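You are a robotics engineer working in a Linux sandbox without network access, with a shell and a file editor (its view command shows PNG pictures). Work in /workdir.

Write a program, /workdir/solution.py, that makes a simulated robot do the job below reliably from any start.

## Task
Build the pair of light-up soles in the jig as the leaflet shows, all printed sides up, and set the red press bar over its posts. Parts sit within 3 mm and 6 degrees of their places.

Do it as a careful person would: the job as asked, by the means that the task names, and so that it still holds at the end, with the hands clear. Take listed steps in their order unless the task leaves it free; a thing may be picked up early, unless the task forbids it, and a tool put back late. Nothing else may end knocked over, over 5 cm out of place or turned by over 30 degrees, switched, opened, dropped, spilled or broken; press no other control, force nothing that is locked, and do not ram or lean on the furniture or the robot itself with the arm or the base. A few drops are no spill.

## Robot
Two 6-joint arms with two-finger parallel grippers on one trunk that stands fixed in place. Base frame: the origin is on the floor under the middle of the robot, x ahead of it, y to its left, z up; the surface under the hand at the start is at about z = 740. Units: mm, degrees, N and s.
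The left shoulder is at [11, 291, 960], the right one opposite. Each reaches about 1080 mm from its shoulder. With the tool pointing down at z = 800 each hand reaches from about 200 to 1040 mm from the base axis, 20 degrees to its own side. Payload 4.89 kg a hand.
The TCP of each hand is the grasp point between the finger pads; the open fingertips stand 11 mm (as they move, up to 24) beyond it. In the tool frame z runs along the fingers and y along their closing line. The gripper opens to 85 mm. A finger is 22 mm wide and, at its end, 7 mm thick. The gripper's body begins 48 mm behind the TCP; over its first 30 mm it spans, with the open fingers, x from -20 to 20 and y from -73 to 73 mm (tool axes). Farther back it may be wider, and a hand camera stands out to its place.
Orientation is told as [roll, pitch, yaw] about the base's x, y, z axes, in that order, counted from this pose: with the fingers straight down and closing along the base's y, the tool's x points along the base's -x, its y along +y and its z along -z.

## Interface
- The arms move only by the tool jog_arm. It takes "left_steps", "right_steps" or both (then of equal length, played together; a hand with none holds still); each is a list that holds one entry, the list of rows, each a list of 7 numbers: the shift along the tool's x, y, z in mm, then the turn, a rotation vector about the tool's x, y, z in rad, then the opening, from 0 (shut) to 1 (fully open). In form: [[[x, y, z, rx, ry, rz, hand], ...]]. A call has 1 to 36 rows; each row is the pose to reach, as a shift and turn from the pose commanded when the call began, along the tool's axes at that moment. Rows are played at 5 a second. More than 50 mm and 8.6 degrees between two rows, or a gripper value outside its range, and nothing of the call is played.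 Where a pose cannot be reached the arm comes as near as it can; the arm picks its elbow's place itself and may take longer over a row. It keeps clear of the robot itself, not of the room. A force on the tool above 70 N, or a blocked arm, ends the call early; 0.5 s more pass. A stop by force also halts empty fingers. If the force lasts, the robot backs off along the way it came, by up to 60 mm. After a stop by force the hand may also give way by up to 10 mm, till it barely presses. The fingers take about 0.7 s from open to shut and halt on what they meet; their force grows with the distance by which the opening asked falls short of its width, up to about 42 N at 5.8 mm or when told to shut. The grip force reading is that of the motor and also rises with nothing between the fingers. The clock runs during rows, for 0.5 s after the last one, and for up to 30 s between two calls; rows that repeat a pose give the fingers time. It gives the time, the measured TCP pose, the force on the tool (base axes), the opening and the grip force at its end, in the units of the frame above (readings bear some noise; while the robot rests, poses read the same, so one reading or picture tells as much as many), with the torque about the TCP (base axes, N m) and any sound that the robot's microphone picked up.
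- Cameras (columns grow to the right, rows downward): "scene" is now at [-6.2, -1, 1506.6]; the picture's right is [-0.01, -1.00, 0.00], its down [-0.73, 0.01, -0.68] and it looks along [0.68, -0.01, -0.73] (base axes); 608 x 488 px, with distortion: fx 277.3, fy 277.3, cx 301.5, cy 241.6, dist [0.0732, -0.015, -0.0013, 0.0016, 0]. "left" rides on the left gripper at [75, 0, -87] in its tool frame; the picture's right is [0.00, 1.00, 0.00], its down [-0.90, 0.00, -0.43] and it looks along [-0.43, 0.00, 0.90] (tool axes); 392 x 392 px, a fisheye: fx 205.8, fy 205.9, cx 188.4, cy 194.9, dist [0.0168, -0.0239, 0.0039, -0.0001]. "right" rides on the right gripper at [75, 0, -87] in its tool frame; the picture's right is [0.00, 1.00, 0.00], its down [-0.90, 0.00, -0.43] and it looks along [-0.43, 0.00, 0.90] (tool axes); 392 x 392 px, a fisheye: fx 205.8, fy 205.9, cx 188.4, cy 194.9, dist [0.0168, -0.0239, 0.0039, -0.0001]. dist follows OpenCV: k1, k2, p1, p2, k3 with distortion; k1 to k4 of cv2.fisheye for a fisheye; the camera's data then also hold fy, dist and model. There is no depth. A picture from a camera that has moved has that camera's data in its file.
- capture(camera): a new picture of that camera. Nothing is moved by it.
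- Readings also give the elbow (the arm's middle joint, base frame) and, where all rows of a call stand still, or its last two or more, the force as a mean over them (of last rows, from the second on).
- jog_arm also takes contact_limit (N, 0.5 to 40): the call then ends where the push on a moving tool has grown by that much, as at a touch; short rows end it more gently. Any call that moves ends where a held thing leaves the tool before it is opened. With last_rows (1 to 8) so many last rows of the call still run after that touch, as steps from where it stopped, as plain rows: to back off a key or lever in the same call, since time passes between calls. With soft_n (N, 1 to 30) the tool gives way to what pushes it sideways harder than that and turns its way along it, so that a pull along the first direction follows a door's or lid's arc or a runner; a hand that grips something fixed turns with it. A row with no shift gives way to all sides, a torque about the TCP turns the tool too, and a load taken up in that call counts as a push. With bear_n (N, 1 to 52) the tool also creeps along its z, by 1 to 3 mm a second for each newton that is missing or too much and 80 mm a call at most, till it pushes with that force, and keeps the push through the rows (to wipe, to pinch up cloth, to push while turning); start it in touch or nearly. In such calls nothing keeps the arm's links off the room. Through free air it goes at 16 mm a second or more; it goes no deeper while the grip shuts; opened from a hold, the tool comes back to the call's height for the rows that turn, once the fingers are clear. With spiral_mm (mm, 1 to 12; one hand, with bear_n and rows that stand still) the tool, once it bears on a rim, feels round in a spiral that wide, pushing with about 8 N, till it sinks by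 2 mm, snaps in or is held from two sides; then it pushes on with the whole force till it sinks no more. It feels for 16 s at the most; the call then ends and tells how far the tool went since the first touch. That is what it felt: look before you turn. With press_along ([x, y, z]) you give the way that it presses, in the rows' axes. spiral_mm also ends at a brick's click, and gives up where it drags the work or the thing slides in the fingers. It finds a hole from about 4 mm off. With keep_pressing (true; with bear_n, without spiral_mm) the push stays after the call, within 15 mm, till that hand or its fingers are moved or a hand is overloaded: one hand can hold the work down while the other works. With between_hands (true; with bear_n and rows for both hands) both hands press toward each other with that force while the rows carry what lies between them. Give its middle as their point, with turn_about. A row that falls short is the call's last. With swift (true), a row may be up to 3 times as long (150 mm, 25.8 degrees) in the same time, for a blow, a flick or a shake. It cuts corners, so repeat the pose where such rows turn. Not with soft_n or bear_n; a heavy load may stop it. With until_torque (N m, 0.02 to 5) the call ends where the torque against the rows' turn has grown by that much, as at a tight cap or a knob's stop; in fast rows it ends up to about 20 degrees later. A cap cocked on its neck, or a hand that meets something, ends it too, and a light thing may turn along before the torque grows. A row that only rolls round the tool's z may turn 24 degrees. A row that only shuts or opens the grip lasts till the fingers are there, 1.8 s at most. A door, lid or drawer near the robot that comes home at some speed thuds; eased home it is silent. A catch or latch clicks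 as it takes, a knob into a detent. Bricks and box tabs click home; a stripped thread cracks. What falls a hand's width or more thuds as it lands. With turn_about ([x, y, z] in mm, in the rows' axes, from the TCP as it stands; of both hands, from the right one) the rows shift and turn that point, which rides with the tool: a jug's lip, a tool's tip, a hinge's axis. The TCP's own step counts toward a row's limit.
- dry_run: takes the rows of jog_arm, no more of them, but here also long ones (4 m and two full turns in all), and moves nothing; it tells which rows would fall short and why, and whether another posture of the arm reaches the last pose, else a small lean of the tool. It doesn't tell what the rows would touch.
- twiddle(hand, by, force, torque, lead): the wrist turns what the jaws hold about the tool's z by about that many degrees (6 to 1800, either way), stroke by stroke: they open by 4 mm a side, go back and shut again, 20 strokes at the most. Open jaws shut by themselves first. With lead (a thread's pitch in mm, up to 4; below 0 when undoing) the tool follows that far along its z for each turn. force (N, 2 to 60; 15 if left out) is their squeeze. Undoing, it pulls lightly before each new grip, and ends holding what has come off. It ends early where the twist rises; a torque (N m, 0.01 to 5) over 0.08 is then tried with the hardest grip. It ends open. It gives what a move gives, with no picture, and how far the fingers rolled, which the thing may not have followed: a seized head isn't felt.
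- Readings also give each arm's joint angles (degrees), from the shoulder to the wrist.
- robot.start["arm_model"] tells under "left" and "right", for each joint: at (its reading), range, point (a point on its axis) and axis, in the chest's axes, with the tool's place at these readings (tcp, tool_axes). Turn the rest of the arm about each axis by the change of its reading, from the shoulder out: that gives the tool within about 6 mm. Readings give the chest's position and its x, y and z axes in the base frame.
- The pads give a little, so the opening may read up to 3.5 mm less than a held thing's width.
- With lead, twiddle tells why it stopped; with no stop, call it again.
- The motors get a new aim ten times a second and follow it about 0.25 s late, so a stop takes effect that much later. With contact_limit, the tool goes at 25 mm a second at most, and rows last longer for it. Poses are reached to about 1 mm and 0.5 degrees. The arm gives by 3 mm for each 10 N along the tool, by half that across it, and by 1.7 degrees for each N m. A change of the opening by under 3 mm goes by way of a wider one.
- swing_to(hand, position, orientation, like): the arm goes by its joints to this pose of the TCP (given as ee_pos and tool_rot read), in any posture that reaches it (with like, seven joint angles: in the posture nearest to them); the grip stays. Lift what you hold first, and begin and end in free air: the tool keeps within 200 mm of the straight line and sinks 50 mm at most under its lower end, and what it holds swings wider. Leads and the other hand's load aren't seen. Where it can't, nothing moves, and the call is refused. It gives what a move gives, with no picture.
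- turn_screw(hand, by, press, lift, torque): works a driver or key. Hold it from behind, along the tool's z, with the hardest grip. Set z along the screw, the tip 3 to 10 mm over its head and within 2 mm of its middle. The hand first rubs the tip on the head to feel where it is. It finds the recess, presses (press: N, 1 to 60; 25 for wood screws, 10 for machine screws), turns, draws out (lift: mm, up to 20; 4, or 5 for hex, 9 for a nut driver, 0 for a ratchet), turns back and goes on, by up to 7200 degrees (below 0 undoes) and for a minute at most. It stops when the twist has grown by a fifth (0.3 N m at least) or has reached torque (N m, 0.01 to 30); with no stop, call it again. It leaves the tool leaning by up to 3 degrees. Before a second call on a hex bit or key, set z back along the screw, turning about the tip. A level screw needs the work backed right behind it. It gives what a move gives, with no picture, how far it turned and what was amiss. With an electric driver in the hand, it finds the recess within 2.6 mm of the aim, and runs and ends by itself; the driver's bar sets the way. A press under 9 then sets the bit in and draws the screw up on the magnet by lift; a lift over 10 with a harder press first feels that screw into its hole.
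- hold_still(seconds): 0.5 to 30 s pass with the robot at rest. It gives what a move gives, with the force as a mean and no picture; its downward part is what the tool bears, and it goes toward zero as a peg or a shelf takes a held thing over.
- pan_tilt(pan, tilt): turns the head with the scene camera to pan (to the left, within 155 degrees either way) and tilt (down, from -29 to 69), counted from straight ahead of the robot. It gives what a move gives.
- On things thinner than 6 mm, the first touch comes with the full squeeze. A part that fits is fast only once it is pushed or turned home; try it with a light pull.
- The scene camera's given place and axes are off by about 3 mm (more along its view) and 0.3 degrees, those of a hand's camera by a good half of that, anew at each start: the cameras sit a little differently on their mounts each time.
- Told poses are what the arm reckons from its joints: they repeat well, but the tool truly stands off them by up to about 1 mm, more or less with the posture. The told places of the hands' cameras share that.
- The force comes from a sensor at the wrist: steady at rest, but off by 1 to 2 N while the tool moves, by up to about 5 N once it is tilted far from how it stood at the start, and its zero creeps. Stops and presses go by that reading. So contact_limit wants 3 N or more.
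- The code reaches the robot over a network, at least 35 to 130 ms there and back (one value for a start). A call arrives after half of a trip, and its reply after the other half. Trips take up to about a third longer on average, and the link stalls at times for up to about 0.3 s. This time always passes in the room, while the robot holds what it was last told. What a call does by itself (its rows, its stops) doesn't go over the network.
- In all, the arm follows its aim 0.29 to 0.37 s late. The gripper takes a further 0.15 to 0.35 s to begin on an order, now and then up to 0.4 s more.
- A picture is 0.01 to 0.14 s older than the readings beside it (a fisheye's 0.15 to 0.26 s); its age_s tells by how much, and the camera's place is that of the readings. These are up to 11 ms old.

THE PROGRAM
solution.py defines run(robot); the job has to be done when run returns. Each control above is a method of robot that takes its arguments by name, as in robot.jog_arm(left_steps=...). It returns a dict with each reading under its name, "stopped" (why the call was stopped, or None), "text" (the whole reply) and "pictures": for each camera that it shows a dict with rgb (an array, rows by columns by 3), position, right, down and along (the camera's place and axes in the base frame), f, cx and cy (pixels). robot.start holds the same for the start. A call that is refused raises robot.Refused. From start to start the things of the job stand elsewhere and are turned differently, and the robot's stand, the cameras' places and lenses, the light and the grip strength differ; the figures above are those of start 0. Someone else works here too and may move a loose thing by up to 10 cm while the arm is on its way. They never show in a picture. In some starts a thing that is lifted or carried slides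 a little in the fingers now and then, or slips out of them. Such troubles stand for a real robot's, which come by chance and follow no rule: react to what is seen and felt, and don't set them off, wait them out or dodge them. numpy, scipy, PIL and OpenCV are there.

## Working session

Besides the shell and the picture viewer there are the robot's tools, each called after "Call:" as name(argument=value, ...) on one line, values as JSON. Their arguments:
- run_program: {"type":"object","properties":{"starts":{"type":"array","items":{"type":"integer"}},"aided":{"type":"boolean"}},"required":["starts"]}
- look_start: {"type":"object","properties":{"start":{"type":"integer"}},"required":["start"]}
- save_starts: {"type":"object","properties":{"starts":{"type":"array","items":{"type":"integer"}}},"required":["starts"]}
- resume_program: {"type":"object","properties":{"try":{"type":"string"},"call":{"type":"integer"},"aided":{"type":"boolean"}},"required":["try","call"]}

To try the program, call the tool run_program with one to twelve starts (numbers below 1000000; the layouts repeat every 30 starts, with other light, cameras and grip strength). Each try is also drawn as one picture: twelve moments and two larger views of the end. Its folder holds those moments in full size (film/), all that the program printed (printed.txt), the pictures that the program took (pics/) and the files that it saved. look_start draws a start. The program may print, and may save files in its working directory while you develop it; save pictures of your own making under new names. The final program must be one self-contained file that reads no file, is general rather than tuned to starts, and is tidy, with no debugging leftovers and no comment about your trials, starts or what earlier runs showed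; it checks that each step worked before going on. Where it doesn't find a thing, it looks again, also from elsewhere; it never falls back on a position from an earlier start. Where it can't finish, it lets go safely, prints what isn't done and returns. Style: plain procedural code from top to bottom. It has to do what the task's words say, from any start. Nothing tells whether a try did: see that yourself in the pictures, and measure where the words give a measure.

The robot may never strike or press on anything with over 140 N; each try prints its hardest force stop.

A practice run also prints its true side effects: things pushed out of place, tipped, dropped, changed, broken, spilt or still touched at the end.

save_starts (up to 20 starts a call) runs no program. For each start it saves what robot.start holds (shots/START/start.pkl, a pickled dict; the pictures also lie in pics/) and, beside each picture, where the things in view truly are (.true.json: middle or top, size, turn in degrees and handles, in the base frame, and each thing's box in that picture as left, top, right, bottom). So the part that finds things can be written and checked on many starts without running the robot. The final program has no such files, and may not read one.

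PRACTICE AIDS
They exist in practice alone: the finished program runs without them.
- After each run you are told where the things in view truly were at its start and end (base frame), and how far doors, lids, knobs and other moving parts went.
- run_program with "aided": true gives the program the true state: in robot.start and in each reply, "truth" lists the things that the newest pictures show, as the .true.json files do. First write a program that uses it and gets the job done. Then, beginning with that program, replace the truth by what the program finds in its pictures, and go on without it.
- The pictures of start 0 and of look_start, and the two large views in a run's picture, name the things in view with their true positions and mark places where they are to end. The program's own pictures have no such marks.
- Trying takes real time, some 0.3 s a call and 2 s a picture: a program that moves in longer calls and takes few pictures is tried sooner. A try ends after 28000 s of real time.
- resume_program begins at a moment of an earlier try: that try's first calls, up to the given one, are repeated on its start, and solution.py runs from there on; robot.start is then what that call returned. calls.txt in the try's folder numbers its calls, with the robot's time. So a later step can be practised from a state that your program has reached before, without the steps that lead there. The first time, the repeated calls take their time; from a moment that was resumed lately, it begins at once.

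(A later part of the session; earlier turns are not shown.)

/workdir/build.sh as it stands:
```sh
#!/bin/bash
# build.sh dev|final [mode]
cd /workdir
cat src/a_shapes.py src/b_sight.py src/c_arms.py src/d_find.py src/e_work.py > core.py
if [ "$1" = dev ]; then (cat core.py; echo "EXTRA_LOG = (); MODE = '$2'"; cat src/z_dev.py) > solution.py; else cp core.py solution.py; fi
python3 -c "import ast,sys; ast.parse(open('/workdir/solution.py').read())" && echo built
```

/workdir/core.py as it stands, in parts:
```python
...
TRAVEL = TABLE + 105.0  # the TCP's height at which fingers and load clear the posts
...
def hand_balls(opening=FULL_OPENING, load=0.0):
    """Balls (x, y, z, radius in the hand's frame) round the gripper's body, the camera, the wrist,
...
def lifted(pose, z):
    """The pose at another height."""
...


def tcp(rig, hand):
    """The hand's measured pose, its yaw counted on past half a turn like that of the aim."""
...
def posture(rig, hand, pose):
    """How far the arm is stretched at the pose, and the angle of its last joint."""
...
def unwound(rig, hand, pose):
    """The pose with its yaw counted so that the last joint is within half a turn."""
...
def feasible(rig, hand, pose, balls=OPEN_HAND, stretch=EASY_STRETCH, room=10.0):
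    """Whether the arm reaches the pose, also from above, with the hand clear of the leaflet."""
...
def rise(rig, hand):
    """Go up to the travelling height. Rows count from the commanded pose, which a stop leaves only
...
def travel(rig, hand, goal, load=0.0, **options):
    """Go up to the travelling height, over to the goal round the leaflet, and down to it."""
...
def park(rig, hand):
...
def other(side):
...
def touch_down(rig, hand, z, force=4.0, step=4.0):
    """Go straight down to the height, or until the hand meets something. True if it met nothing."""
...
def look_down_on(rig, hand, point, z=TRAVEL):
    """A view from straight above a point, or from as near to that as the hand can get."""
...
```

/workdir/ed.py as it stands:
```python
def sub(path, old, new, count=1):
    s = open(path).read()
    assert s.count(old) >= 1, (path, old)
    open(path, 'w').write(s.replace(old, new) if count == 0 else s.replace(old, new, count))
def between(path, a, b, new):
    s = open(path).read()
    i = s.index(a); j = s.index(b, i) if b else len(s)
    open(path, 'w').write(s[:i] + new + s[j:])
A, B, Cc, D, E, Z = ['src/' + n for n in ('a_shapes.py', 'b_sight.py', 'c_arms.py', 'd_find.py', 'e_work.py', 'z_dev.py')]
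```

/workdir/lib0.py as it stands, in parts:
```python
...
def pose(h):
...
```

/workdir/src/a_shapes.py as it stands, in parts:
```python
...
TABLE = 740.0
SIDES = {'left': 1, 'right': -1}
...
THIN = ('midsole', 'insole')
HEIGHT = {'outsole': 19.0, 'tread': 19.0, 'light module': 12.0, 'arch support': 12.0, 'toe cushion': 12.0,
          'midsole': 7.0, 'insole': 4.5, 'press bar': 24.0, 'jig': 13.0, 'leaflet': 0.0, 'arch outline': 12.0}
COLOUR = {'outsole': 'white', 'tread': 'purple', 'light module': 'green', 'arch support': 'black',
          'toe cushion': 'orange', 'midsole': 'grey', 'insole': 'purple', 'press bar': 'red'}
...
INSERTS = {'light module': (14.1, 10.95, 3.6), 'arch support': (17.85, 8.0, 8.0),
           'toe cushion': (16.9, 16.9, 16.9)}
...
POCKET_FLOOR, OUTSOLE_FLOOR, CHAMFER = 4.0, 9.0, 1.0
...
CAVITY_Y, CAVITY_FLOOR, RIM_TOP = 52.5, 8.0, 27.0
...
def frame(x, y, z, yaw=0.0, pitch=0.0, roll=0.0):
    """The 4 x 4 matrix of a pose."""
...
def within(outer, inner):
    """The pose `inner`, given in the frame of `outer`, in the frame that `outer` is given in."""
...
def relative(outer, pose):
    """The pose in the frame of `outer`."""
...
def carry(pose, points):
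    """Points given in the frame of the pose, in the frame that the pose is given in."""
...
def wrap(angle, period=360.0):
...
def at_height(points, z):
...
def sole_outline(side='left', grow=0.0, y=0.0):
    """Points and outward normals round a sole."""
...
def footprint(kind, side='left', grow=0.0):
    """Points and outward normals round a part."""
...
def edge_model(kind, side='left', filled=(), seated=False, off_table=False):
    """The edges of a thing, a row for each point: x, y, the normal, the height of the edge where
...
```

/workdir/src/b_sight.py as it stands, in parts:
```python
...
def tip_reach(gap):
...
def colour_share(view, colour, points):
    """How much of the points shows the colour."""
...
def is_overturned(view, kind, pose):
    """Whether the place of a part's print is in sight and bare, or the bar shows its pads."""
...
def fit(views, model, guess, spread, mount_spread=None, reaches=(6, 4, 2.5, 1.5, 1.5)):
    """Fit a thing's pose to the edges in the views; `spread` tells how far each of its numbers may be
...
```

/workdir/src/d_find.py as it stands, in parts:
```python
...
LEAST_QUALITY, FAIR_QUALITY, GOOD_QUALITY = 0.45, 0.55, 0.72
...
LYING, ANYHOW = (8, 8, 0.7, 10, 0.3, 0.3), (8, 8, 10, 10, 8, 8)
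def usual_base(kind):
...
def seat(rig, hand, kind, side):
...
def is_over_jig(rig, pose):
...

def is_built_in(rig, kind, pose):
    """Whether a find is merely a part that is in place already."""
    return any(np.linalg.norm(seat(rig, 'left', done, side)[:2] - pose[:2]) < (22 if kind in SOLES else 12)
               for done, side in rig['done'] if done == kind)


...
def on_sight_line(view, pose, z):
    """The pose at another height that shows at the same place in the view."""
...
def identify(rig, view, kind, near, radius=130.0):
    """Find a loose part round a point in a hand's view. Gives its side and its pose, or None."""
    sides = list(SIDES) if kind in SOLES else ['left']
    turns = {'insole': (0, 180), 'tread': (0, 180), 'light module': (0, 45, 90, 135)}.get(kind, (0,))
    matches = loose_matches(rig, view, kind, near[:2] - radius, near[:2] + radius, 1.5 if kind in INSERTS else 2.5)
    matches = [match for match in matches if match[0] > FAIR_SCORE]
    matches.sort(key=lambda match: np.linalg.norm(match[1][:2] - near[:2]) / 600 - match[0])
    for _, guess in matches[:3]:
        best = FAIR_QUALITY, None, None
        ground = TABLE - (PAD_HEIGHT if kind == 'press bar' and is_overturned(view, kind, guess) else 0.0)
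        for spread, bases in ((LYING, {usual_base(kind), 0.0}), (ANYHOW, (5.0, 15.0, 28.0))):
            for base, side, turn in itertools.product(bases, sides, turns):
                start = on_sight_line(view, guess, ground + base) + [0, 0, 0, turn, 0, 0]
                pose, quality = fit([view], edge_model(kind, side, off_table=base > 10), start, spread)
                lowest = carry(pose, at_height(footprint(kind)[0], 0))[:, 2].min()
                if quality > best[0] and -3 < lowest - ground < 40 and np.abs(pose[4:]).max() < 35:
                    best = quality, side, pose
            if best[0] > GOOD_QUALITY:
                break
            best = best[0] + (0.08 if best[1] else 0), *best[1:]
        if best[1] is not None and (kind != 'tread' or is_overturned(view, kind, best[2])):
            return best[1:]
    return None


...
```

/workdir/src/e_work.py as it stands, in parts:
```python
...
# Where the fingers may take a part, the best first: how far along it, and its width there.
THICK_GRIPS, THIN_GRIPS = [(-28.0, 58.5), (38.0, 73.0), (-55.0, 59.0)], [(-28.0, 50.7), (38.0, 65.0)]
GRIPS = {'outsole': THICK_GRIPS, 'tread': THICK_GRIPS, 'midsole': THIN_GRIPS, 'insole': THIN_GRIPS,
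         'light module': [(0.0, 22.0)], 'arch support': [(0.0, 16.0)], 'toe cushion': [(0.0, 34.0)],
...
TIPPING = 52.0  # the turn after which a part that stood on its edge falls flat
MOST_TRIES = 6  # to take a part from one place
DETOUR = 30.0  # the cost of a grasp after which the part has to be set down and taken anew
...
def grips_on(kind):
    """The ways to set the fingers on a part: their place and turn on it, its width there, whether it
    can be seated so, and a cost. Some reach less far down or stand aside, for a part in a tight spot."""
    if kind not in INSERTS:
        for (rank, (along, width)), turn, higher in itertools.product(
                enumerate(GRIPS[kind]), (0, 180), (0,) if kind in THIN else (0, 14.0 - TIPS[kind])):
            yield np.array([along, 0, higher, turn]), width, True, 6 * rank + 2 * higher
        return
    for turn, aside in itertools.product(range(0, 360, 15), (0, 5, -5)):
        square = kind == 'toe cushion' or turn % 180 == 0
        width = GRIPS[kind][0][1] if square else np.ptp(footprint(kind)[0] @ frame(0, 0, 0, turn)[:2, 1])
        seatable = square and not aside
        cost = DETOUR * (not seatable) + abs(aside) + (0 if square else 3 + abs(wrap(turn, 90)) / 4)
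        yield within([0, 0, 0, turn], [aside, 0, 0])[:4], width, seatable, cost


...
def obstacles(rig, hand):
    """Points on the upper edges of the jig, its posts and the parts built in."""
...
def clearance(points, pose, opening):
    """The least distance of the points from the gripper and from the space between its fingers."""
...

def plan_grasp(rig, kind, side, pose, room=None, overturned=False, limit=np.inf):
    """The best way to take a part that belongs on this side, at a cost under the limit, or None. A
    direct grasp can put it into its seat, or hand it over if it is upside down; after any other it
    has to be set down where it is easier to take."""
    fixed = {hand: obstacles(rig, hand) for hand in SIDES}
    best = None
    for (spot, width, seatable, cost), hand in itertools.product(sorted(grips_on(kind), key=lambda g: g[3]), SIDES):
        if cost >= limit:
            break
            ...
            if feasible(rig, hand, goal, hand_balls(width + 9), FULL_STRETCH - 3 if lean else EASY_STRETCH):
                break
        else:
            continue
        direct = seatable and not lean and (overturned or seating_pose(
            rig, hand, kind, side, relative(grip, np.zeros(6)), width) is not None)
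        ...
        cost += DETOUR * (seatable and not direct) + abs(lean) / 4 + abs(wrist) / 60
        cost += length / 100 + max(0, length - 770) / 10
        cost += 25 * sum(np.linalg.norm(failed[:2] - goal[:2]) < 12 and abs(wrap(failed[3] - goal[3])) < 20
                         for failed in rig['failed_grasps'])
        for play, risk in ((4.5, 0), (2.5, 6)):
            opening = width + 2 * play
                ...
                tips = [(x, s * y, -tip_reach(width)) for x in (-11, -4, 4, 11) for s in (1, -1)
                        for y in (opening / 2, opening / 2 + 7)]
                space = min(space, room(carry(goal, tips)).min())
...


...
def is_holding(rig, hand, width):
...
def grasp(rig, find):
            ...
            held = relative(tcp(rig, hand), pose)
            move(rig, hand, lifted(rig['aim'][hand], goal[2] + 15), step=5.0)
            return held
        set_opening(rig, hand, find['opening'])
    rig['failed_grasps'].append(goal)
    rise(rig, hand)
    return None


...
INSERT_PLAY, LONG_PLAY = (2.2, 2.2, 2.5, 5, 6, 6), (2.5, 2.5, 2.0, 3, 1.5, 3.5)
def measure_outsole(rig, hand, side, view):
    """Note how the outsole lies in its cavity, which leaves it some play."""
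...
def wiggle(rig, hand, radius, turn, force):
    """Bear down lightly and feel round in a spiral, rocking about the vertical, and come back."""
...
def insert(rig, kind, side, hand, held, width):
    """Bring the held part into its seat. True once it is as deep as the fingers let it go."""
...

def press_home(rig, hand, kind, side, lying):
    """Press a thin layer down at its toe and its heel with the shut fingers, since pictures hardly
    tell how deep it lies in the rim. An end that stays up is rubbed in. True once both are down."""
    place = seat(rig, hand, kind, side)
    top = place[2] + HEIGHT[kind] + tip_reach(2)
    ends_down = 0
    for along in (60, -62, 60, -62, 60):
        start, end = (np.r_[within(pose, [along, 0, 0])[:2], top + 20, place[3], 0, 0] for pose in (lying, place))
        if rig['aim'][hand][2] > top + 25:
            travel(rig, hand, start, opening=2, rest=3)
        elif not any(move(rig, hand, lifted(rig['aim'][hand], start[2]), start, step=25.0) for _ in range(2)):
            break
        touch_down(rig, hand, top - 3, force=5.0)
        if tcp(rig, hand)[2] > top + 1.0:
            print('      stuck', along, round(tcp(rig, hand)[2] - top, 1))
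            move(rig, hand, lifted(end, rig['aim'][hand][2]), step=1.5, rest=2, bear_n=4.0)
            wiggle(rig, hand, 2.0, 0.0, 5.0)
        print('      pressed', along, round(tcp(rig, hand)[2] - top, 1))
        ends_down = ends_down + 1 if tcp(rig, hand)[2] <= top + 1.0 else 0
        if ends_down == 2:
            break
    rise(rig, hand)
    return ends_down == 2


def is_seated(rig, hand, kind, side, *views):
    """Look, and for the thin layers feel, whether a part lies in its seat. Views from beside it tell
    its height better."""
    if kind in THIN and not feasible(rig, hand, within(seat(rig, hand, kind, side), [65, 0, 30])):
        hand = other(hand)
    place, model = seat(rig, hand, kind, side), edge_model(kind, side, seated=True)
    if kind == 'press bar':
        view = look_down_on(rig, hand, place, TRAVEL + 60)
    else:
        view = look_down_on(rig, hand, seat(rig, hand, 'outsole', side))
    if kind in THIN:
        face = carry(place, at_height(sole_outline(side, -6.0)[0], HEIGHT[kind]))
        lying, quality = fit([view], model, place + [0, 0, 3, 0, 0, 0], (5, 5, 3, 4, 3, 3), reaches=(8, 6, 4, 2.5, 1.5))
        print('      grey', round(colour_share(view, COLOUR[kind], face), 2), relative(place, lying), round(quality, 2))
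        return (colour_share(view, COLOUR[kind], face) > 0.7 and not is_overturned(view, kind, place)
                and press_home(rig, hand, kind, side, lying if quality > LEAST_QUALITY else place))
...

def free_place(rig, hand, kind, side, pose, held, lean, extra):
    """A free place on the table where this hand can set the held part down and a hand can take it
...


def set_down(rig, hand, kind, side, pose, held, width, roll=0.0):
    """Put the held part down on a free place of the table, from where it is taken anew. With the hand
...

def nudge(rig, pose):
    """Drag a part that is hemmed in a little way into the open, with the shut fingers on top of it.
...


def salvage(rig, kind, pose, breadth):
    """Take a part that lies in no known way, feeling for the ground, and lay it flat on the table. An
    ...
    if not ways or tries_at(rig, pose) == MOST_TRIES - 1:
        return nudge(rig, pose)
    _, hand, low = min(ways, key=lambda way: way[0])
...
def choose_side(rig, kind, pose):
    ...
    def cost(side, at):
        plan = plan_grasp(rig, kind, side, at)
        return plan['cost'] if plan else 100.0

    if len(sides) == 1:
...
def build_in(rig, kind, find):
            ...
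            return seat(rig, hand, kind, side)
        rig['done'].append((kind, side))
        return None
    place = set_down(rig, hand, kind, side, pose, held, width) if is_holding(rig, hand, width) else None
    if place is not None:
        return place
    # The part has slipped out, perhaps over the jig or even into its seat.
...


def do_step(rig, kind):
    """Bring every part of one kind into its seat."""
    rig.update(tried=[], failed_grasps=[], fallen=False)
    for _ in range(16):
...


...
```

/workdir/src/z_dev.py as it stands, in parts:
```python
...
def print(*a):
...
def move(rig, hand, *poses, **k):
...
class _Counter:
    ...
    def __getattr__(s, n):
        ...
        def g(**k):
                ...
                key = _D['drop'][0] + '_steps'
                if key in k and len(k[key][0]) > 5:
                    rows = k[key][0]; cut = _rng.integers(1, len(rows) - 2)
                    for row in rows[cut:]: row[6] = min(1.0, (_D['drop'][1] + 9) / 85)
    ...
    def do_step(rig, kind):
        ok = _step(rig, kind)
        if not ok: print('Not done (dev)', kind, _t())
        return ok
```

```bash
cd /workdir && cat src/c_arms.py
```

```text
# ---------------------------------------------------------------- arms

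TOOL = np.diag([-1.0, 1.0, -1.0, 1.0])  # the tool's axes in the hand's frame
FULL_OPENING = 85.0
TRAVEL = TABLE + 105.0  # the TCP's height at which fingers and load clear the posts
PARKED = {'left': np.array([430.0, 560, 1020, 0, 0, 0]), 'right': np.array([430.0, -560, 1020, 0, 0, 0])}
HAND_OVER = np.array([470.0, 40.0, 1000.0])  # where the left hand offers a part to the right one
CAMERA_OFFSET = 75.0
# The arm: TCP to wrist along the tool, the wrist's step forward and sideways, the wrist's turn.
TOOL_LENGTH, WRIST_STEP, WRIST_SIDE, WRIST_TURN = 242.0, 100.0, 134.0, 171.0
# Shoulder to wrist: as far as fine work goes, and as far as the arm is ever stretched.
EASY_STRETCH, FULL_STRETCH = 803.0, 812.0


def hand_balls(opening=FULL_OPENING, load=0.0):
    """Balls (x, y, z, radius in the hand's frame) round the gripper's body, the camera, the wrist,
    the fingers, and a load that reaches so far along x."""
    balls = [(0, 0, 90, 46), (-CAMERA_OFFSET, 0, 90, 32), (0, 0, 170, 50), (0, 0, 245, 62)]
    for s in (1, -1):
        balls += [(0, s * (opening / 2 + 2), 4 - tip_reach(opening), 14), (0, s * (opening / 4 + 32), 45, 26),
                  (s * load, 0, -25, 20 if load else 0)]
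    return np.array(balls, float)


OPEN_HAND = hand_balls()


def lifted(pose, z):
    """The pose at another height."""
    return np.r_[pose[:2], z, pose[3:]]


def tcp(rig, hand):
    """The hand's measured pose, its yaw counted on past half a turn like that of the aim."""
    roll, pitch, yaw = rig['reading'][hand + '_tool_rot']
    near = rig['aim'][hand][3] if hand in rig['aim'] else 0.0
    return np.array([*rig['reading'][hand + '_ee_pos'], near + wrap(yaw - near), pitch, roll])


def gap(rig, hand):
    return rig['reading'][hand + '_finger_gap']


def posture(rig, hand, pose):
    """How far the arm is stretched at the pose, and the angle of its last joint."""
    axes = frame(*pose)[:3, :3]
    wrist = pose[:3] + TOOL_LENGTH * axes[:, 2] - rig['shoulders'][hand]
    heading = np.arctan2(wrist[1], wrist[0]) + SIDES[hand] * np.arcsin(
        min(1.0, WRIST_SIDE / np.hypot(wrist[0], wrist[1])))
    step = np.cross([-np.sin(heading), np.cos(heading), 0], axes[:, 2])
    step /= np.linalg.norm(step)
    wrist -= WRIST_STEP * step
    turn = np.degrees(np.arctan2(np.cross(step, axes[:, 0]) @ axes[:, 2], step @ axes[:, 0]))
    turn += 360 * np.round((pose[3] - np.degrees(heading) - turn) / 360)
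    return np.hypot(wrist[:2] @ [np.cos(heading), np.sin(heading)], wrist[2]), turn


def unwound(rig, hand, pose):
    """The pose with its yaw counted so that the last joint is within half a turn."""
    return pose - [0, 0, 0, 360 * np.round(posture(rig, hand, pose)[1] / 360), 0, 0]


def leaflet_room(rig, pose, balls):
    """The distance of the hand from the leaflet."""
    if rig['leaflet'] is None:
        return np.inf
    x, y, z = carry(relative(rig['leaflet'], pose), balls[:, :3]).T
    in_front = (z * LEAFLET_SLOPE - x) / np.hypot(1, LEAFLET_SLOPE)
    return (np.max([in_front, np.abs(y) - LEAFLET_HALF, z - LEAFLET_TOP], axis=0) - balls[:, 3]).min()


def feasible(rig, hand, pose, balls=OPEN_HAND, stretch=EASY_STRETCH, room=10.0):
    """Whether the arm reaches the pose, also from above, with the hand clear of the leaflet."""
    for point in (pose, lifted(pose, max(pose[2], TRAVEL))):
        length, turn = posture(rig, hand, point)
        if length > stretch or abs(wrap(turn)) > WRIST_TURN or leaflet_room(rig, point, balls) < room:
            return False
    return True


def drawn_in(rig, hand, pose, distance):
    """The pose shifted toward the robot."""
    inward = rig['shoulders'][hand][:2] - pose[:2]
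    return pose + np.r_[distance * inward / np.linalg.norm(inward), 0, 0, 0, 0]


def move(rig, hand, *poses, opening=None, step=45.0, rest=0, **options):
    """Go through the poses on straight lines, then stay for `rest` rows. False if the arm stopped
    or fell short on the way."""
    if opening is not None:
        rig['opening'][hand] = float(np.clip(opening, 0, FULL_OPENING))
    path, last = [], rig['aim'][hand]
    for pose in poses:
        rows = max(np.linalg.norm((pose - last)[:3]) / step, np.linalg.norm((pose - last)[3:]) / 8.0)
        path += list(np.linspace(last, pose, int(np.ceil(rows)) + 1)[1:])
        last = pose
    path += [last] * max(rest, 0 if path else 1)
    while path:
        turns = np.cumsum(np.linalg.norm(np.diff([rig['aim'][hand], *path], axis=0)[:, 3:], axis=1))
        count = min(36, int((turns < 170).sum()))
        from_tool = np.linalg.inv(frame(*rig['aim'][hand]) @ TOOL)
        rows = []
        for pose in path[:count]:
            change = from_tool @ frame(*pose) @ TOOL
            rows.append([*change[:3, 3].tolist(), *Rotation.from_matrix(change[:3, :3]).as_rotvec().tolist(),
                         rig['opening'][hand] / FULL_OPENING])
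        try:
            reading = rig['reading'] = rig['robot'].jog_arm(**{hand + '_steps': [rows]}, **options)
        except rig['robot'].Refused as refusal:
            print('A move was refused:', refusal)
            return False
        rig['aim'][hand], path = path[count - 1], path[count:]
        halted = bool(reading['stopped']) or 'out of reach' in reading['text']
        if halted or 'bear_n' in options:
            rig['aim'][hand] = tcp(rig, hand)
            rig['adrift'] = set(SIDES)
        if halted:
            return False
    return True


def rise(rig, hand):
    """Go up to the travelling height. Rows count from the commanded pose, which a stop leaves only
    roughly known, so after a stop it is set anew."""
    if rig['aim'][hand][2] < TRAVEL - 1:
        move(rig, hand, lifted(rig['aim'][hand], TRAVEL))
    if hand in rig['adrift']:
        here = tcp(rig, hand)
        try:
            rig['reading'] = rig['robot'].swing_to(
                hand=hand, position=here[:3].tolist(), orientation=[here[5], here[4], wrap(here[3])],
                like=rig['reading'][hand + '_joint angles'])
            rig['aim'][hand] = here
        except rig['robot'].Refused:
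            pass
        rig['adrift'].discard(hand)


def travel(rig, hand, goal, load=0.0, **options):
    """Go up to the travelling height, over to the goal round the leaflet, and down to it."""
    if hand in rig['adrift']:
        rise(rig, hand)
    goal = unwound(rig, hand, goal)
    start, end = (lifted(pose, max(pose[2], TRAVEL)) for pose in (rig['aim'][hand], goal))
    balls = hand_balls(options.get('opening', gap(rig, hand)), load)
    for back_start, back_end in sorted(itertools.product((0, 60, 130, 220), repeat=2), key=sum):
        route = [start, drawn_in(rig, hand, start, back_start), drawn_in(rig, hand, end, back_end), end]
        if all(posture(rig, hand, pose)[0] <= FULL_STRETCH + 1 and leaflet_room(rig, pose, balls) >= 5
               for pose in np.linspace(route[1], route[2], 12)):
            break
    return move(rig, hand, *route, goal, **options)


def park(rig, hand):
    if np.linalg.norm(rig['aim'][hand][:3] - PARKED[hand][:3]) > 20:
        rise(rig, hand)
        travel(rig, hand, PARKED[hand], opening=FULL_OPENING)


def other(side):
    return 'right' if side == 'left' else 'left'


def touch_down(rig, hand, z, force=4.0, step=4.0):
    """Go straight down to the height, or until the hand meets something. True if it met nothing."""
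    goal = lifted(rig['aim'][hand], z)
    free = move(rig, hand, goal, step=step, contact_limit=force)
    if not free:
        rig['aim'][hand] = lifted(goal, tcp(rig, hand)[2])
    return free


def set_opening(rig, hand, opening):
    move(rig, hand, opening=opening, rest=5)


def look(rig, hand):
    """A view from the hand's camera."""
    picture = rig['robot'].capture(camera=hand)['pictures'][hand]
    return hide_leaflet(make_view(picture, rig['mount'][hand], tcp(rig, hand), gap(rig, hand)), rig['leaflet'])


def look_down_on(rig, hand, point, z=TRAVEL):
    """A view from straight above a point, or from as near to that as the hand can get."""
    park(rig, other(hand))
    outward = np.subtract(point[:2], rig['shoulders'][hand][:2])
    yaw = 0.5 * np.degrees(np.arctan2(outward[1], outward[0]))
    ideal = within([point[0], point[1], z, yaw], [CAMERA_OFFSET, 0, 0])
    for distance in range(0, 400, 10):
        pose = drawn_in(rig, hand, ideal, distance)
        if feasible(rig, hand, pose, room=20.0):
            break
    travel(rig, hand, pose, opening=FULL_OPENING, rest=3)
    return look(rig, hand)
```

```bash
cd /workdir && cat src/b_sight.py
```

```text
# ---------------------------------------------------------------- pictures

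TABLE_COLOUR = np.array([95.0, 120.0, 152.0])
# How far the fingertips stand beyond the TCP, by opening.
TIP_REACH = ([0, 9, 21, 34.5, 47, 59, 72.4, 85.2], [23.6, 23.9, 23.7, 22.8, 21.0, 18.6, 15.1, 10.5])
# The turn after which a thing looks the same, and the turn between two trials of its pattern.
SYMMETRY = {'light module': 180, 'arch support': 180, 'toe cushion': 15, 'press bar': 180, 'arch outline': 180}
TRIAL_TURN = {'light module': 15, 'arch support': 15, 'toe cushion': 15, 'press bar': 3, 'leaflet': 2, 'jig': 3}


def tip_reach(gap):
    return float(np.interp(gap, *TIP_REACH))


def project(view, points):
    """Pixels of points in the base frame."""
    camera, k = view['camera'], view['dist']
    x, y, z = np.moveaxis((points - camera[:3, 3]) @ camera[:3, :3], -1, 0)
    if view['model'] == 'fisheye':
        radius = np.maximum(np.hypot(x, y), 1e-9)
        angle = np.arctan2(radius, z)
        bent = np.minimum(angle, 1.4) ** 2
        scale = angle * (1 + bent * (k[0] + bent * (k[1] + bent * (k[2] + bent * k[3])))) / radius
        u, v = x * scale, y * scale
    else:
        x, y = x / np.maximum(z, 1.0), y / np.maximum(z, 1.0)
        r2 = np.minimum(x * x + y * y, 3.0)
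        scale = 1 + r2 * (k[0] + r2 * (k[1] + r2 * k[4]))
        u = x * scale + 2 * k[2] * x * y + k[3] * (r2 + 2 * x * x)
        v = y * scale + 2 * k[3] * x * y + k[2] * (r2 + 2 * y * y)
    return np.stack([view['f'] * u + view['cx'], view['fy'] * v + view['cy']], -1)


def sample(image, pixels, method=cv2.INTER_LINEAR):
    pixels = np.clip(pixels, -1e3, 1e4).astype(np.float32)
    return cv2.remap(image, pixels[..., 0], pixels[..., 1], method)


def cover(view, mask, points):
    """Clear the mask where the hull of the points shows."""
    pixels = np.clip(project(view, points), -2e3, 2e3)
    cv2.fillConvexPoly(mask, cv2.convexHull(np.round(pixels).astype(np.int32)), 0)


def gripper_blocks(gap):
    """Clouds of points, in the hand's frame, whose hulls hold the gripper."""
    def box(half_x, y, z):
        return np.array(list(itertools.product((-half_x, half_x), np.linspace(*y, 4), np.linspace(*z, 4))))

    tip, half = -tip_reach(gap), gap / 2
    pad = box(11.2, (half - 0.2, half + 7.5), (tip, tip + 38))
    pad_back = box(7.0, (half + 5, half + 13), (tip + 12, tip + 38))
    joint = box(14.0, (half + 2.5, half + 16), (tip + 38, tip + 52))
    inner_link = np.vstack([box(20, (half + 3, half + 16), (tip + 50, tip + 56)), box(20, (8, 22), (62, 80))])
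    outer_link = np.vstack([box(14, (half + 10, half + 36), (tip + 43, tip + 60)), box(14, (30, 70), (55, 85))])
    one_side = [pad, pad_back, joint, inner_link, outer_link, box(20, (0, 22), (54, 90)), box(20, (22, 45), (57, 90))]
    return one_side + [block * [1, -1, 1] for block in one_side]


def log_colour(image):
    """Redness, blueness and brightness on a log scale."""
    red, green, blue = np.moveaxis(np.log(np.maximum(image, 0) + 4.0), -1, 0)
    return red - green, blue - green, (red + green + blue) / 3


def make_view(picture, mount=np.zeros(6), hand_pose=None, gap=85.0):
    """A picture with its colours set by the table's, the camera's place corrected by `mount`, and a
    mask of the pixels that don't show the gripper."""
    view = {key: picture[key] for key in ('f', 'fy', 'cx', 'cy', 'dist', 'model')}
    view['told'] = np.eye(4)
    view['told'][:3, :3] = Rotation.from_matrix(
        np.array([picture['right'], picture['down'], picture['along']], float).T).as_matrix()
    view['told'][:3, 3] = picture['position']
    view['camera'] = view['told'] @ frame(*mount)
    image = np.asarray(picture['rgb'], np.float32)
    redness, blueness, brightness = log_colour(cv2.GaussianBlur(image, (0, 0), 1.0))
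    table = (blueness - redness > 0.3) & (blueness > 0.1) & (brightness > 3.8)
    if table.sum() > 1000:
        image = image * (TABLE_COLOUR / np.median(image[table], axis=0)).astype(np.float32)
    view['image'] = image
    clear = np.ones(image.shape[:2], np.uint8)
    if hand_pose is not None:
        rows, columns = np.indices(clear.shape)
        lens = np.hypot(columns - view['cx'], rows - view['cy']) > 1.03 * view['f']
        clear[lens] = 0
        for block in gripper_blocks(gap):
            cover(view, clear, carry(hand_pose, block))
    view['clear'] = clear
    return view


def hide_leaflet(view, leaflet):
    """Mask the leaflet, whose print shows the parts too."""
    if leaflet is not None:
        for y in np.linspace(-LEAFLET_HALF, LEAFLET_HALF, 7)[:-1]:
            strip = [(z * LEAFLET_SLOPE, y + dy, z) for dy in (0, LEAFLET_HALF / 3)
                     for z in np.linspace(8, LEAFLET_TOP, 6)]
            cover(view, view['clear'], carry(leaflet, strip))
    return view


def colour_layer(view, colour):
    """How much each pixel has the colour, from 0 to 1."""
    close = view['model'] == 'fisheye'
    image = cv2.GaussianBlur(view['image'], (0, 0), 0.8) if close else view['image']
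    red, blue, bright = (a - b for a, b in zip(log_colour(image), log_colour(TABLE_COLOUR)))

    def ramp(value, low, high):
        return np.clip((value - low) / (high - low), 0, 1)

    table = ramp(np.hypot(red, blue), 0.17, 0.09)
    neutral = ramp(np.hypot(red - 0.21, blue + 0.18), 0.19, 0.11)
    layer = {
        'table': lambda: table,
        'edge': lambda: ramp(np.hypot(*np.gradient(cv2.GaussianBlur(bright, (0, 0), 0.6))), 0.02, 0.06),
        'pale': lambda: neutral * ramp(bright, -0.45, -0.2),
        'grey': lambda: neutral * ramp(bright, -0.45, -0.2) * ramp(bright + 3 * red, 1.1, 0.9),
        'white': lambda: neutral * ramp(bright + 3 * red, 0.7, 0.95) * ramp(bright, -0.45, -0.2),
        'dark': lambda: neutral * ramp(bright, 0.1, -0.15),
        'black': lambda: ramp(image.max(-1), 105, 75) * (ramp(red - blue, 0.03, 0.15) if close else 1.0)
        * ramp(red - blue, 0.85, 0.6),
        'purple': lambda: ramp(red + blue, 0.2, 0.4) * ramp(blue, -0.08, 0.04),
        'green': lambda: ramp(-red - blue, 0.15, 0.4) * ramp(red, 0.2, 0.1),
        'orange': lambda: ramp(blue, -0.6, -0.85) * ramp(red, 0.55, 0.68) * ramp(bright, -0.7, -0.45),
        'red': lambda: ramp(red, 0.7, 1.0) * ramp(blue, -0.75, -0.55),
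    }[colour]()
    return (layer * view['clear']).astype(np.float32)


def hide_hand(view, pose):
    """Mask a hand in the head camera's picture."""
    for low, high, behind in ((-25, 50, 25), (50, 330, 110)):
        cover(view, view['clear'], carry(pose, list(itertools.product((-behind, 45), (-80, 80), (low, high)))))


def ground_grid(low, high, z, cell):
    """Points of a level grid, x along the rows."""
    x, y = np.meshgrid(np.arange(low[0], high[0], cell), np.arange(low[1], high[1], cell), indexing='ij')
    return np.stack([x, y, np.full_like(x, z)], -1)


def colour_share(view, colour, points):
    """How much of the points shows the colour."""
    return float(sample(colour_layer(view, colour), project(view, points)[None]).mean())


def is_overturned(view, kind, pose):
    """Whether the place of a part's print is in sight and bare, or the bar shows its pads."""
    if kind == 'press bar':
        pads = np.vstack([box_outline(6, 6, 6, (x, 0))[0] for x in (-PAD_X, PAD_X)])
        return colour_share(view, 'black', carry(pose, at_height(pads, HEIGHT[kind] + PAD_HEIGHT))) > 0.4
    if kind not in PRINTS:
        return False
    start, end, half = PRINTS[kind]
    points = carry(pose, ground_grid((start, -half), (end, half), HEIGHT[kind], 0.7))
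    shade = np.log(np.maximum(sample(view['image'], project(view, points))[..., 1], 0) + 4)
    detail = cv2.GaussianBlur(shade, (0, 0), 1.0) - cv2.GaussianBlur(shade, (0, 0), 5.0)
    return colour_share(view, COLOUR[kind], points.reshape(-1, 3)) > 0.6 and detail.std() < 0.026


def pattern_kernel(patches, yaw, cell):
    """The patches turned by yaw and drawn as one weighted kernel for each colour."""
    size = int(max(np.linalg.norm(o, axis=1).max() for patch in patches for o in patch[2]) / cell) + 1
    turn = frame(0, 0, 0, yaw)[:2, :2].T
    kernels = {}
    for colour, weight, outlines, cuts in patches:
        fine = np.zeros((3 * (2 * size + 1),) * 2, np.uint8)
        for shapes, value in ((outlines, 255), (cuts, 0)):
            for outline in shapes:
                pixels = (outline @ turn / cell + size)[:, ::-1] * 3 + 1
                cv2.fillPoly(fine, [np.round(pixels).astype(np.int32)], value)
        patch = cv2.resize(fine, (2 * size + 1,) * 2, interpolation=cv2.INTER_AREA).astype(np.float32)
        kernels[colour] = kernels.get(colour, 0) + patch * (weight / patch.sum())
    return kernels


def detect(view, kind, low, high, cell, base=0.0, count=5):
    """The best matches of a thing's pattern between two corners on the table, for a thing that
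    stands `base` above it: (score, pose), the best first. A perfect match scores about 1."""
    patches = pattern(kind)
    margin = max(np.linalg.norm(o, axis=1).max() for patch in patches for o in patch[2])
    grid = ground_grid(np.subtract(low, margin), np.add(high, margin), TABLE + base + 0.7 * HEIGHT[kind], cell)
    pixels = project(view, grid)
    maps = {colour: sample(colour_layer(view, colour), pixels) for colour in {patch[0] for patch in patches}}
    step = TRIAL_TURN.get(kind, 6)
    yaws = np.arange(-44, 45, step) if kind in ('jig', 'leaflet') else np.arange(0, SYMMETRY.get(kind, 360), step)
    scores = np.array([sum(cv2.filter2D(maps[colour], -1, kernel, borderType=cv2.BORDER_CONSTANT)
                           for colour, kernel in pattern_kernel(patches, yaw, cell).items()) for yaw in yaws])
    best = np.where(((grid[..., :2] >= low) & (grid[..., :2] <= high)).all(-1), scores.max(0), -1.0)
    matches = []
    for _ in range(count):
        i, j = np.unravel_index(best.argmax(), best.shape)
        pose = np.array([*grid[i, j, :2], TABLE + base, wrap(yaws[scores[:, i, j].argmax()]), 0, 0])
        matches.append((float(best[i, j]), pose))
        best[np.linalg.norm(grid[..., :2] - pose[:2], axis=-1) < max(26.0, 0.6 * margin)] = -1.0
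    return matches


def trace_edges(view, model, pose, reach):
    """Search `reach` pixels across each edge point in sight for the edge in the picture. Gives the
    points, the pixels found, the directions of search, and which searches found an edge."""
    eye = relative(pose, view['camera'][:3, 3])[:2]
    facing = ((eye - model[:, :2]) * model[:, 2:4]).sum(1) > 0
    points = at_height(model[:, :2], np.where(facing, model[:, 4], model[:, 5]))
    model, points = model[np.isfinite(points[:, 2])], points[np.isfinite(points[:, 2])]
    pixels = project(view, carry(pose, points))
    outward = project(view, carry(pose, points + at_height(0.1 * model[:, 2:4], 0))) - pixels
    along = project(view, carry(pose, points + at_height(0.1 * model[:, [3, 2]] * [1, -1], 0))) - pixels
    across = along[:, ::-1] * [1, -1] / np.maximum(np.linalg.norm(along, axis=1), 1e-9)[:, None]
    across *= np.where((across * outward).sum(1) < 0, -1, 1)[:, None]
    offsets = np.arange(-reach - 1.5, reach + 1.6, 0.5)
    lines = pixels[:, None] + offsets[:, None] * across[:, None]
    clear = minimum_filter1d(sample(view['clear'], lines, cv2.INTER_NEAREST), 7, axis=1)
    in_sight = clear[:, np.abs(offsets) < 1.6].all(1)
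    fall = -2 * gaussian_filter1d(sample(view['image'], lines, cv2.INTER_CUBIC), 1.0, axis=1, order=1)
    mix = model[:, 6:]
    strength = np.where(mix.any(1)[:, None], (fall * mix[:, None]).sum(2), np.linalg.norm(fall, axis=2) / 1.7)
    before, middle, after = strength[:, 2:-4], strength[:, 3:-3], strength[:, 4:-2]
    peaks = np.where((middle > before) & (middle >= after) & (middle > 2.5), middle, 0.0) * clear[:, 3:-3]
    pick = np.arange(len(peaks)), (peaks * np.exp(-0.5 * (offsets[3:-3] / reach) ** 2)).argmax(1)
    curve = np.minimum(before[pick] - 2 * middle[pick] + after[pick], -1e-6)
    shift = offsets[3:-3][pick[1]] + np.clip(0.25 * (before[pick] - after[pick]) / curve, -0.5, 0.5)
    found = pixels + shift[:, None] * across
    return points[in_sight], found[in_sight], across[in_sight], peaks[pick][in_sight] > 0


def fit(views, model, guess, spread, mount_spread=None, reaches=(6, 4, 2.5, 1.5, 1.5)):
    """Fit a thing's pose to the edges in the views; `spread` tells how far each of its numbers may be
    from the guess. With `mount_spread` the camera's mount is fitted too, and its six numbers follow
    the pose's. Also gives the quality: the share of the edges in sight that lie where they should."""
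    start, spread = np.array(guess, float), np.array(spread, float)
    if mount_spread is not None:
        start, spread = np.r_[start, np.zeros(6)], np.r_[spread, mount_spread]

    def placed(values):
        if mount_spread is None:
            return views
        return [dict(view, camera=view['told'] @ frame(*values[6:])) for view in views]

    def misses(values, traces):
        return np.concatenate([((project(view, carry(values[:6], points)) - found) * across).sum(1)
                               for view, (points, found, across, _) in zip(placed(values), traces)])

    values = start.copy()
    for reach in reaches:
        traces = [trace_edges(view, model, values[:6], reach) for view in placed(values)]
        hit = np.concatenate([trace[3] for trace in traces])
        if hit.sum() < 12:
            return values, 0.0
        miss = misses(values, traces)
        slopes = np.array([misses(values + 0.01 * unit, traces) - miss for unit in np.eye(len(values))]).T / 0.01
        trust = 10.0 * min(1.0, 40.0 * len(views) / hit.sum())
        change = np.zeros(len(values))
        for scale in np.geomspace(reach / 2, max(0.35, reach / 6), 6):
            weights = trust * hit / (1 + ((miss + slopes @ change) / scale) ** 2)
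            change = -np.linalg.solve(slopes.T @ (weights[:, None] * slopes) + np.diag(spread ** -2.0),
                                      slopes.T @ (weights * miss) + (values - start) / spread ** 2)
        values = values + change
    return values, float(np.mean(hit * np.exp(-0.5 * (misses(values, traces) / 0.45) ** 2)))
```

```bash
cd /workdir && cp -r src src_bak016 && cat > /tmp/e1.py <<'EOF'
import sys; sys.path.insert(0,'/workdir')
from ed import *
sub(D, '''def is_built_in(rig, kind, pose):''', '''def ground_under(rig, pose):
    """How high over the table a loose insert lies at a place: on an outsole's floor, on the jig, or not at all."""
    x, y = relative(rig['jig']['left'], pose)[:2]
    if cv2.pointPolygonTest(sole_outline('left', 3.0, CAVITY_Y)[0].astype(np.float32), (x, abs(y)), False) > 0:
        return CAVITY_FLOOR + OUTSOLE_FLOOR
    return HEIGHT['jig'] * is_over_jig(rig, pose)


def is_built_in(rig, kind, pose):''')
sub(D, '''    matches.sort(key=lambda match: np.linalg.norm(match[1][:2] - near[:2]) / 600 - match[0])
''', '''    matches.sort(key=lambda match: np.linalg.norm(match[1][:2] - near[:2]) / 600 - match[0]
                 - 0.5 * (rig['fallen'] and is_over_jig(rig, match[1])))
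''')
sub(D, '''        for spread, bases in ((LYING, {usual_base(kind), 0.0}), (ANYHOW, (5.0, 15.0, 28.0))):
''', '''        usual = ground_under(rig, on_sight_line(view, guess, TABLE + 15)) if kind in INSERTS else usual_base(kind)
        for spread, bases in ((LYING, {usual, 0.0}), (ANYHOW, (5.0, 15.0, 28.0))):
''')
sub(E, '''THICK_GRIPS, THIN_GRIPS = [(-28.0, 58.5), (38.0, 73.0), (-55.0, 59.0)], [(-28.0, 50.7), (38.0, 65.0)]
''', '''THICK_GRIPS = [(-28.0, 58.5), (38.0, 73.0), (-55.0, 59.0)]
THIN_GRIPS = [(-28.0, 50.7), (38.0, 65.0), (-55.0, 51.2)]
''')
sub(E, "itertools.product(range(0, 360, 15), (0, 5, -5))", "itertools.product(range(0, 360, 15), (0, 4, -4, 8, -8))")
sub(E, '''        cost += length / 100 + max(0, length - 770) / 10
''', '''        cost += length / 100 + max(0, length - 770) / 10 + 30 * abs((frame(*pose) @ frame(*spot))[2, 1])
''')
sub(E, "for y in (opening / 2, opening / 2 + 7)]", "for y in (opening / 2, opening / 2 + (13 if kind in THIN else 7))]")
sub(E, '''            move(rig, hand, lifted(rig['aim'][hand], goal[2] + 15), step=5.0)
            return held
''', '''            move(rig, hand, lifted(rig['aim'][hand], goal[2] + 15), step=5.0)
            if is_holding(rig, hand, width):
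                return held
            rig['fallen'] = True
''')
between(E, 'def press_home(', 'def free_place(', '''def press_home(rig, hand, kind, side, lying):
    """Press a part down with the shut fingers, a thin layer at its toe and its heel, and feel how deep
    it lies. What stays up is rubbed in. True once it is down all over."""
    place = seat(rig, hand, kind, side)
    top = place[2] + HEIGHT[kind] + tip_reach(2)
    stations, down = (60, -62) if kind in THIN else (0,), 0
    for along in stations * 3:
        start, end = (np.r_[within(pose, [along, 0, 0])[:2], top + 20, place[3], 0, 0] for pose in (lying, place))
        if rig['aim'][hand][2] > top + 25:
            travel(rig, hand, start, opening=2, rest=3)
        elif not any(move(rig, hand, lifted(rig['aim'][hand], start[2]), start, step=25.0) for _ in range(2)):
            break
        touch_down(rig, hand, top - 3, force=5.0)
        if tcp(rig, hand)[2] > top + 1.0:
            print('      stuck', along, round(tcp(rig, hand)[2] - top, 1))
            move(rig, hand, lifted(end, rig['aim'][hand][2]), step=1.5, rest=2, bear_n=4.0)
            wiggle(rig, hand, 2.0, 0.0, 5.0)
        print('      pressed', along, round(tcp(rig, hand)[2] - top, 1))
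        down = down + 1 if abs(tcp(rig, hand)[2] - top) <= 1.5 and tcp(rig, hand)[2] <= top + 1.0 else 0
        if down == len(stations):
            break
    rise(rig, hand)
    return down == len(stations)


def is_seated(rig, hand, kind, side, *views):
    """Whether a part lies in its seat. Views from beside it help to tell its height. Where pictures
    leave that in doubt, as with the thin layers, it is felt."""
    if kind in THIN and not feasible(rig, hand, within(seat(rig, hand, kind, side), [65, 0, 30])):
        hand = other(hand)
    place, model = seat(rig, hand, kind, side), edge_model(kind, side, seated=True)
    if kind == 'press bar':
        view = look_down_on(rig, hand, place, TRAVEL + 60)
    else:
        view = look_down_on(rig, hand, seat(rig, hand, 'outsole', side))
    if kind in THIN:
        face = carry(place, at_height(sole_outline(side, -6.0)[0], HEIGHT[kind]))
        lying, quality = fit([view], model, place + [0, 0, 3, 0, 0, 0], (5, 5, 3, 4, 3, 3), reaches=(8, 6, 4, 2.5, 1.5))
        print('      grey', round(colour_share(view, COLOUR[kind], face), 2), relative(place, lying), round(quality, 2))
        return (colour_share(view, COLOUR[kind], face) > 0.7 and not is_overturned(view, kind, place)
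                and press_home(rig, hand, kind, side, lying if quality > LEAST_QUALITY else place))
    lying, quality = fit([*views, view], model, place, (2, 2, 3, 3, 2, 0.5 if kind == 'press bar' else 2),
                         reaches=(4, 2.5, 1.5, 1.5))
    offset = np.abs(relative(place, lying))
    print('      offset', relative(place, lying), round(quality, 2))
    if quality < LEAST_QUALITY or is_overturned(view, kind, lying):
        return False
    if kind not in INSERTS:
        seated = (offset <= LONG_PLAY).all()
    elif views and (offset <= INSERT_PLAY).all():
        seated = True
    else:
        seated = (offset[[0, 1, 3]] < (4, 4, 10)).all() and press_home(rig, hand, kind, side, lying)
    if seated and kind != 'press bar':
        measure_outsole(rig, hand, side, view)
    return bool(seated)


''')
between(E, 'def nudge(', 'def salvage(', '''def nudge(rig, kind, pose):
    """Push a part that is hemmed in a little way into the open, with the back of a finger that passes
    low beside it or just over an outsole's rim. Gives the part's new place, or None."""
    ground = TABLE + ground_under(rig, pose)
    walls = obstacles(rig, 'left')
    walls = walls[walls[:, 2] > ground + 2]
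    ways = []
    for hand, yaw, height in itertools.product(SIDES, range(0, 360, 20), (3.0, 10.8)):
        line = unwound(rig, hand, np.r_[pose[:2], ground + height + tip_reach(2), yaw, 0, 0])
        behind = carry(relative(line, pose), at_height(footprint(kind)[0], 0))[:, 1].min() - 8.5
        start, end, place = (np.r_[carry(line, [0, y, 0]), line[3:]] for y in (behind - 7, behind + NUDGE, NUDGE))
        if feasible(rig, hand, start, hand_balls(2)) and all(clearance(walls, at, 2) > 1 for at in (start, end)):
            room = np.linalg.norm(walls[:, :2] - place[:2], axis=1).min()
            cost = height / 3 - room + failures_at(rig, start) * 15 + np.abs(posture(rig, hand, start)).sum() / 100
            ways.append((cost, hand, start, end, place))
    if not ways:
        return None
    _, hand, start, end, place = min(ways, key=lambda way: way[0])
    rig['failed_grasps'].append(start)
    park(rig, other(hand))
    travel(rig, hand, lifted(start, start[2] + 28), opening=2, rest=2)
    if touch_down(rig, hand, start[2], force=3.0):
        move(rig, hand, end, step=3.0, contact_limit=4.0)
        move(rig, hand, (start + rig['aim'][hand]) / 2)
    rise(rig, hand)
    return lifted(place, TABLE)


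''')
sub(E, "return nudge(rig, pose)", "return nudge(rig, kind, pose)")
sub(E, '''MOST_TRIES = 6''', '''NUDGE = 12.0  # how far a part that is hemmed in is pushed
MOST_TRIES = 6''')
sub(E, '''        cost += 25 * sum(np.linalg.norm(failed[:2] - goal[:2]) < 12 and abs(wrap(failed[3] - goal[3])) < 20
                         for failed in rig['failed_grasps'])
''', '''        cost += 25 * failures_at(rig, goal)
''')
sub(E, '''def plan_grasp(''', '''def failures_at(rig, pose):
    """How often a hand has been at about this pose in vain."""
    return sum(np.linalg.norm(failed[:2] - pose[:2]) < 12 and abs(wrap(failed[3] - pose[3])) < 20
               for failed in rig['failed_grasps'])


def plan_grasp(''')
sub(E, '''        return plan['cost'] if plan else 100.0
''', '''        return (plan['cost'] if plan else 100.0) + 100 * rig['balked'].count(side)
''')
sub(E, '''        rig['done'].append((kind, side))
        return None
    place = set_down(''', '''        rig['done'].append((kind, side))
        return None
    elif find['direct'] and is_holding(rig, hand, width):
        rig['balked'].append(side)
    place = set_down(''')
sub(E, "rig.update(tried=[], failed_grasps=[], fallen=False)", "rig.update(tried=[], failed_grasps=[], balked=[], fallen=False)")
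sub(Z, "cut = _rng.integers(1, len(rows) - 2)", "cut = _rng.integers(max(1, len(rows) - 10) if 'late' in MODE else 1, len(rows) - (4 if 'late' in MODE else 2))")
sub(Z, "len(k[key][0]) > 5", "len(k[key][0]) > 6")
sub(Z, '''        ok = _step(rig, kind)
''', '''        if 'late' in MODE and 'all' not in MODE and kind == 'midsole': return False
        ok = _step(rig, kind)
''')
EOF
python3 /tmp/e1.py && ./build.sh dev drop_late && grep -n "failed_grasps\|'fallen'" t_plan2.py | head
```

```text
built
6:    T = truth.things(s); rig = dict(base, done=[], outsoles={}, failed_grasps=[])
```

```bash
cd /workdir && grep -h "pressed" runs/01[1-6]*/log.txt | awk '{print $3}' | sort -n | uniq -c | tr '\n' ';' | tr -s ' '; python3 - <<'EOF'
import sys; sys.path.insert(0,'/workdir')
from ed import *
sub(E, "down = down + 1 if abs(tcp(rig, hand)[2] - top) <= 1.5 and tcp(rig, hand)[2] <= top + 1.0 else 0", "down = down + 1 if -2.0 < tcp(rig, hand)[2] - top <= 1.0 else 0")
EOF
./build.sh dev drop_late; timeout 500 python3 t_plan2.py | tail -5
```

```text
 1 -5.3; 1 -0.6; 3 -0.5; 12 -0.4; 31 -0.3; 51 -0.2; 67 -0.1; 19 -0.0; 33 0.0; 40 0.1; 6 0.2; 10 0.3; 2 1.2; 2 1.4; 1 1.5; 1 3.9; 1 4.4; 1 4.5; 1 4.6; 1 5.0; 2 5.1; 1 5.6; 1 6.4; 1 10.2; 1 10.6; 1 10.8; 2 11.0; 1 14.1; 1 14.5;built
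18 high outsole; rnd outso [791.  49. -90.] leaf -9,0 jig 40
23 high outsole
25 rnd arch  [ 959. -106.  -97.] leaf 30,219 jig 85; rnd arch  [1049. -115.  -85.] leaf 122,219 jig 175
26 rnd arch  [960. -84.   6.] leaf 63,219 jig 178
0.9945504087193461 1101 148.89441537857056
```

```bash
cd /workdir && grep -l "pressed.* -5.3" runs/01[1-6]*/log.txt; f=$(grep -l "pressed.* -5.3" runs/01[1-6]*/log.txt); grep -B12 -A12 "pressed.* -5.3" $f | cut -c1-200
```

```text
runs/012_start2/log.txt
      entered -0.4 of 0.9 goal [585.11  46.41 785.7   -0.69  -0.05   0.  ] off [-0.21  0.79  0.39]
[1408s c815]   insert  -> True 
      move left  ok (584.8 47.3 786.9 -0.8 -0.3 -0.1) want  F [0.1, -0.4, 0.6] T [0.05, 0.03, 0.04] gap 54.8  
        fit [219] (614.82 47.02 767.33 -0.85 -2.94 -14.82) q=0.91
      grey 1.0 [  0.41  -0.27   2.79  -0.19  -2.94 -14.82] 0.91
        print insole 0.056
      move left touch STOP (675.1 46.6 797.4 -0.8 0.2 -0.2) want (674.73 46.13 789.7 -0.66 0 0) F [0.5, -0.2, 2.8] T [0.08, 0.05, 0.02] gap 2.0  
      stuck 60 4.7
      move left bear ok (674.6 46.6 797.3 -0.8 0.1 -0.2) want (674.4 46.6 797.4 -0.66 0 0) F [-0.1, 0.8, 4.9] T [-0.01, 0.07, 0.02] gap 2.0  
      move left bear ok (674.5 47 796.6 -0.9 0.1 -0.2) want (674.6 46.6 797.3 -0.8 0.1 -0.2) F [-0.7, 1.2, 6.7] T [0.01, -0.04, -0.01] gap 2.0  
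      pressed 60 3.9
      move left touch ok (553.2 47.7 787.4 -0.3 -0.1 0.3) want (552.9 47.94 789.7 -0.66 0 0) F [-0.5, 0.2, 0.5] T [-0.03, -0.05, 0.03] gap 2.0  
      pressed -62 -5.3
      move left touch STOP (674.9 45.5 792.4 -0.3 0 0.3) want (674.73 46.13 789.7 -0.66 0 0) F [-0.1, 0.5, 0.6] T [-0.04, 0.01, 0.02] gap 2.0  
      pressed 60 -0.3
[1436s c831]   is_seated [left insole right] -> True 
        truth [('left inso', [616.0, 153.0, 766.0], 0.0, 0), ('right ins', [615.0, 48.0, 769.0], -2.0, 16)]
[1436s c831] > inspect [ press bar (566.64 -377.36 740 3 0 0)] {}
        fit [220] (564.72 -376.89 740.29 2.36 0.01 0.01) q=0.91
[1446s c835]   identify [press bar] -> [left (564.72 -376.89 740.29 2.36 0.01 0.01)] 
        truth [('press bar', [564.0, -377.0, 752.0], -88.0, 0)]
[1446s c835]   inspect  -> {hand=right grip=(0 0 34.23 0 0 0) width=28.00 opening=37.00 direct=True cost=4.14 kind=press bar side=left pose=(564.72 -376.89 740.29 2.36 0.01 0.01) view= overturned=Fals
        fit [220, 221] (565.01 -376.42 739.92 2.3 0.11 0.03) q=0.76
        fit [221] (565.06 -376.29 739.97 2.35 0.15 -0.02) q=0.91
      move right touch ok (565.1 -376.3 774.7 2.3 -0.1 0.1) want (565.01 -376.42 774.15 2.3 0 0) F [0.5, -0.5, -0.1] T [0.08, 0.06, 0.05] gap 37.0  
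```

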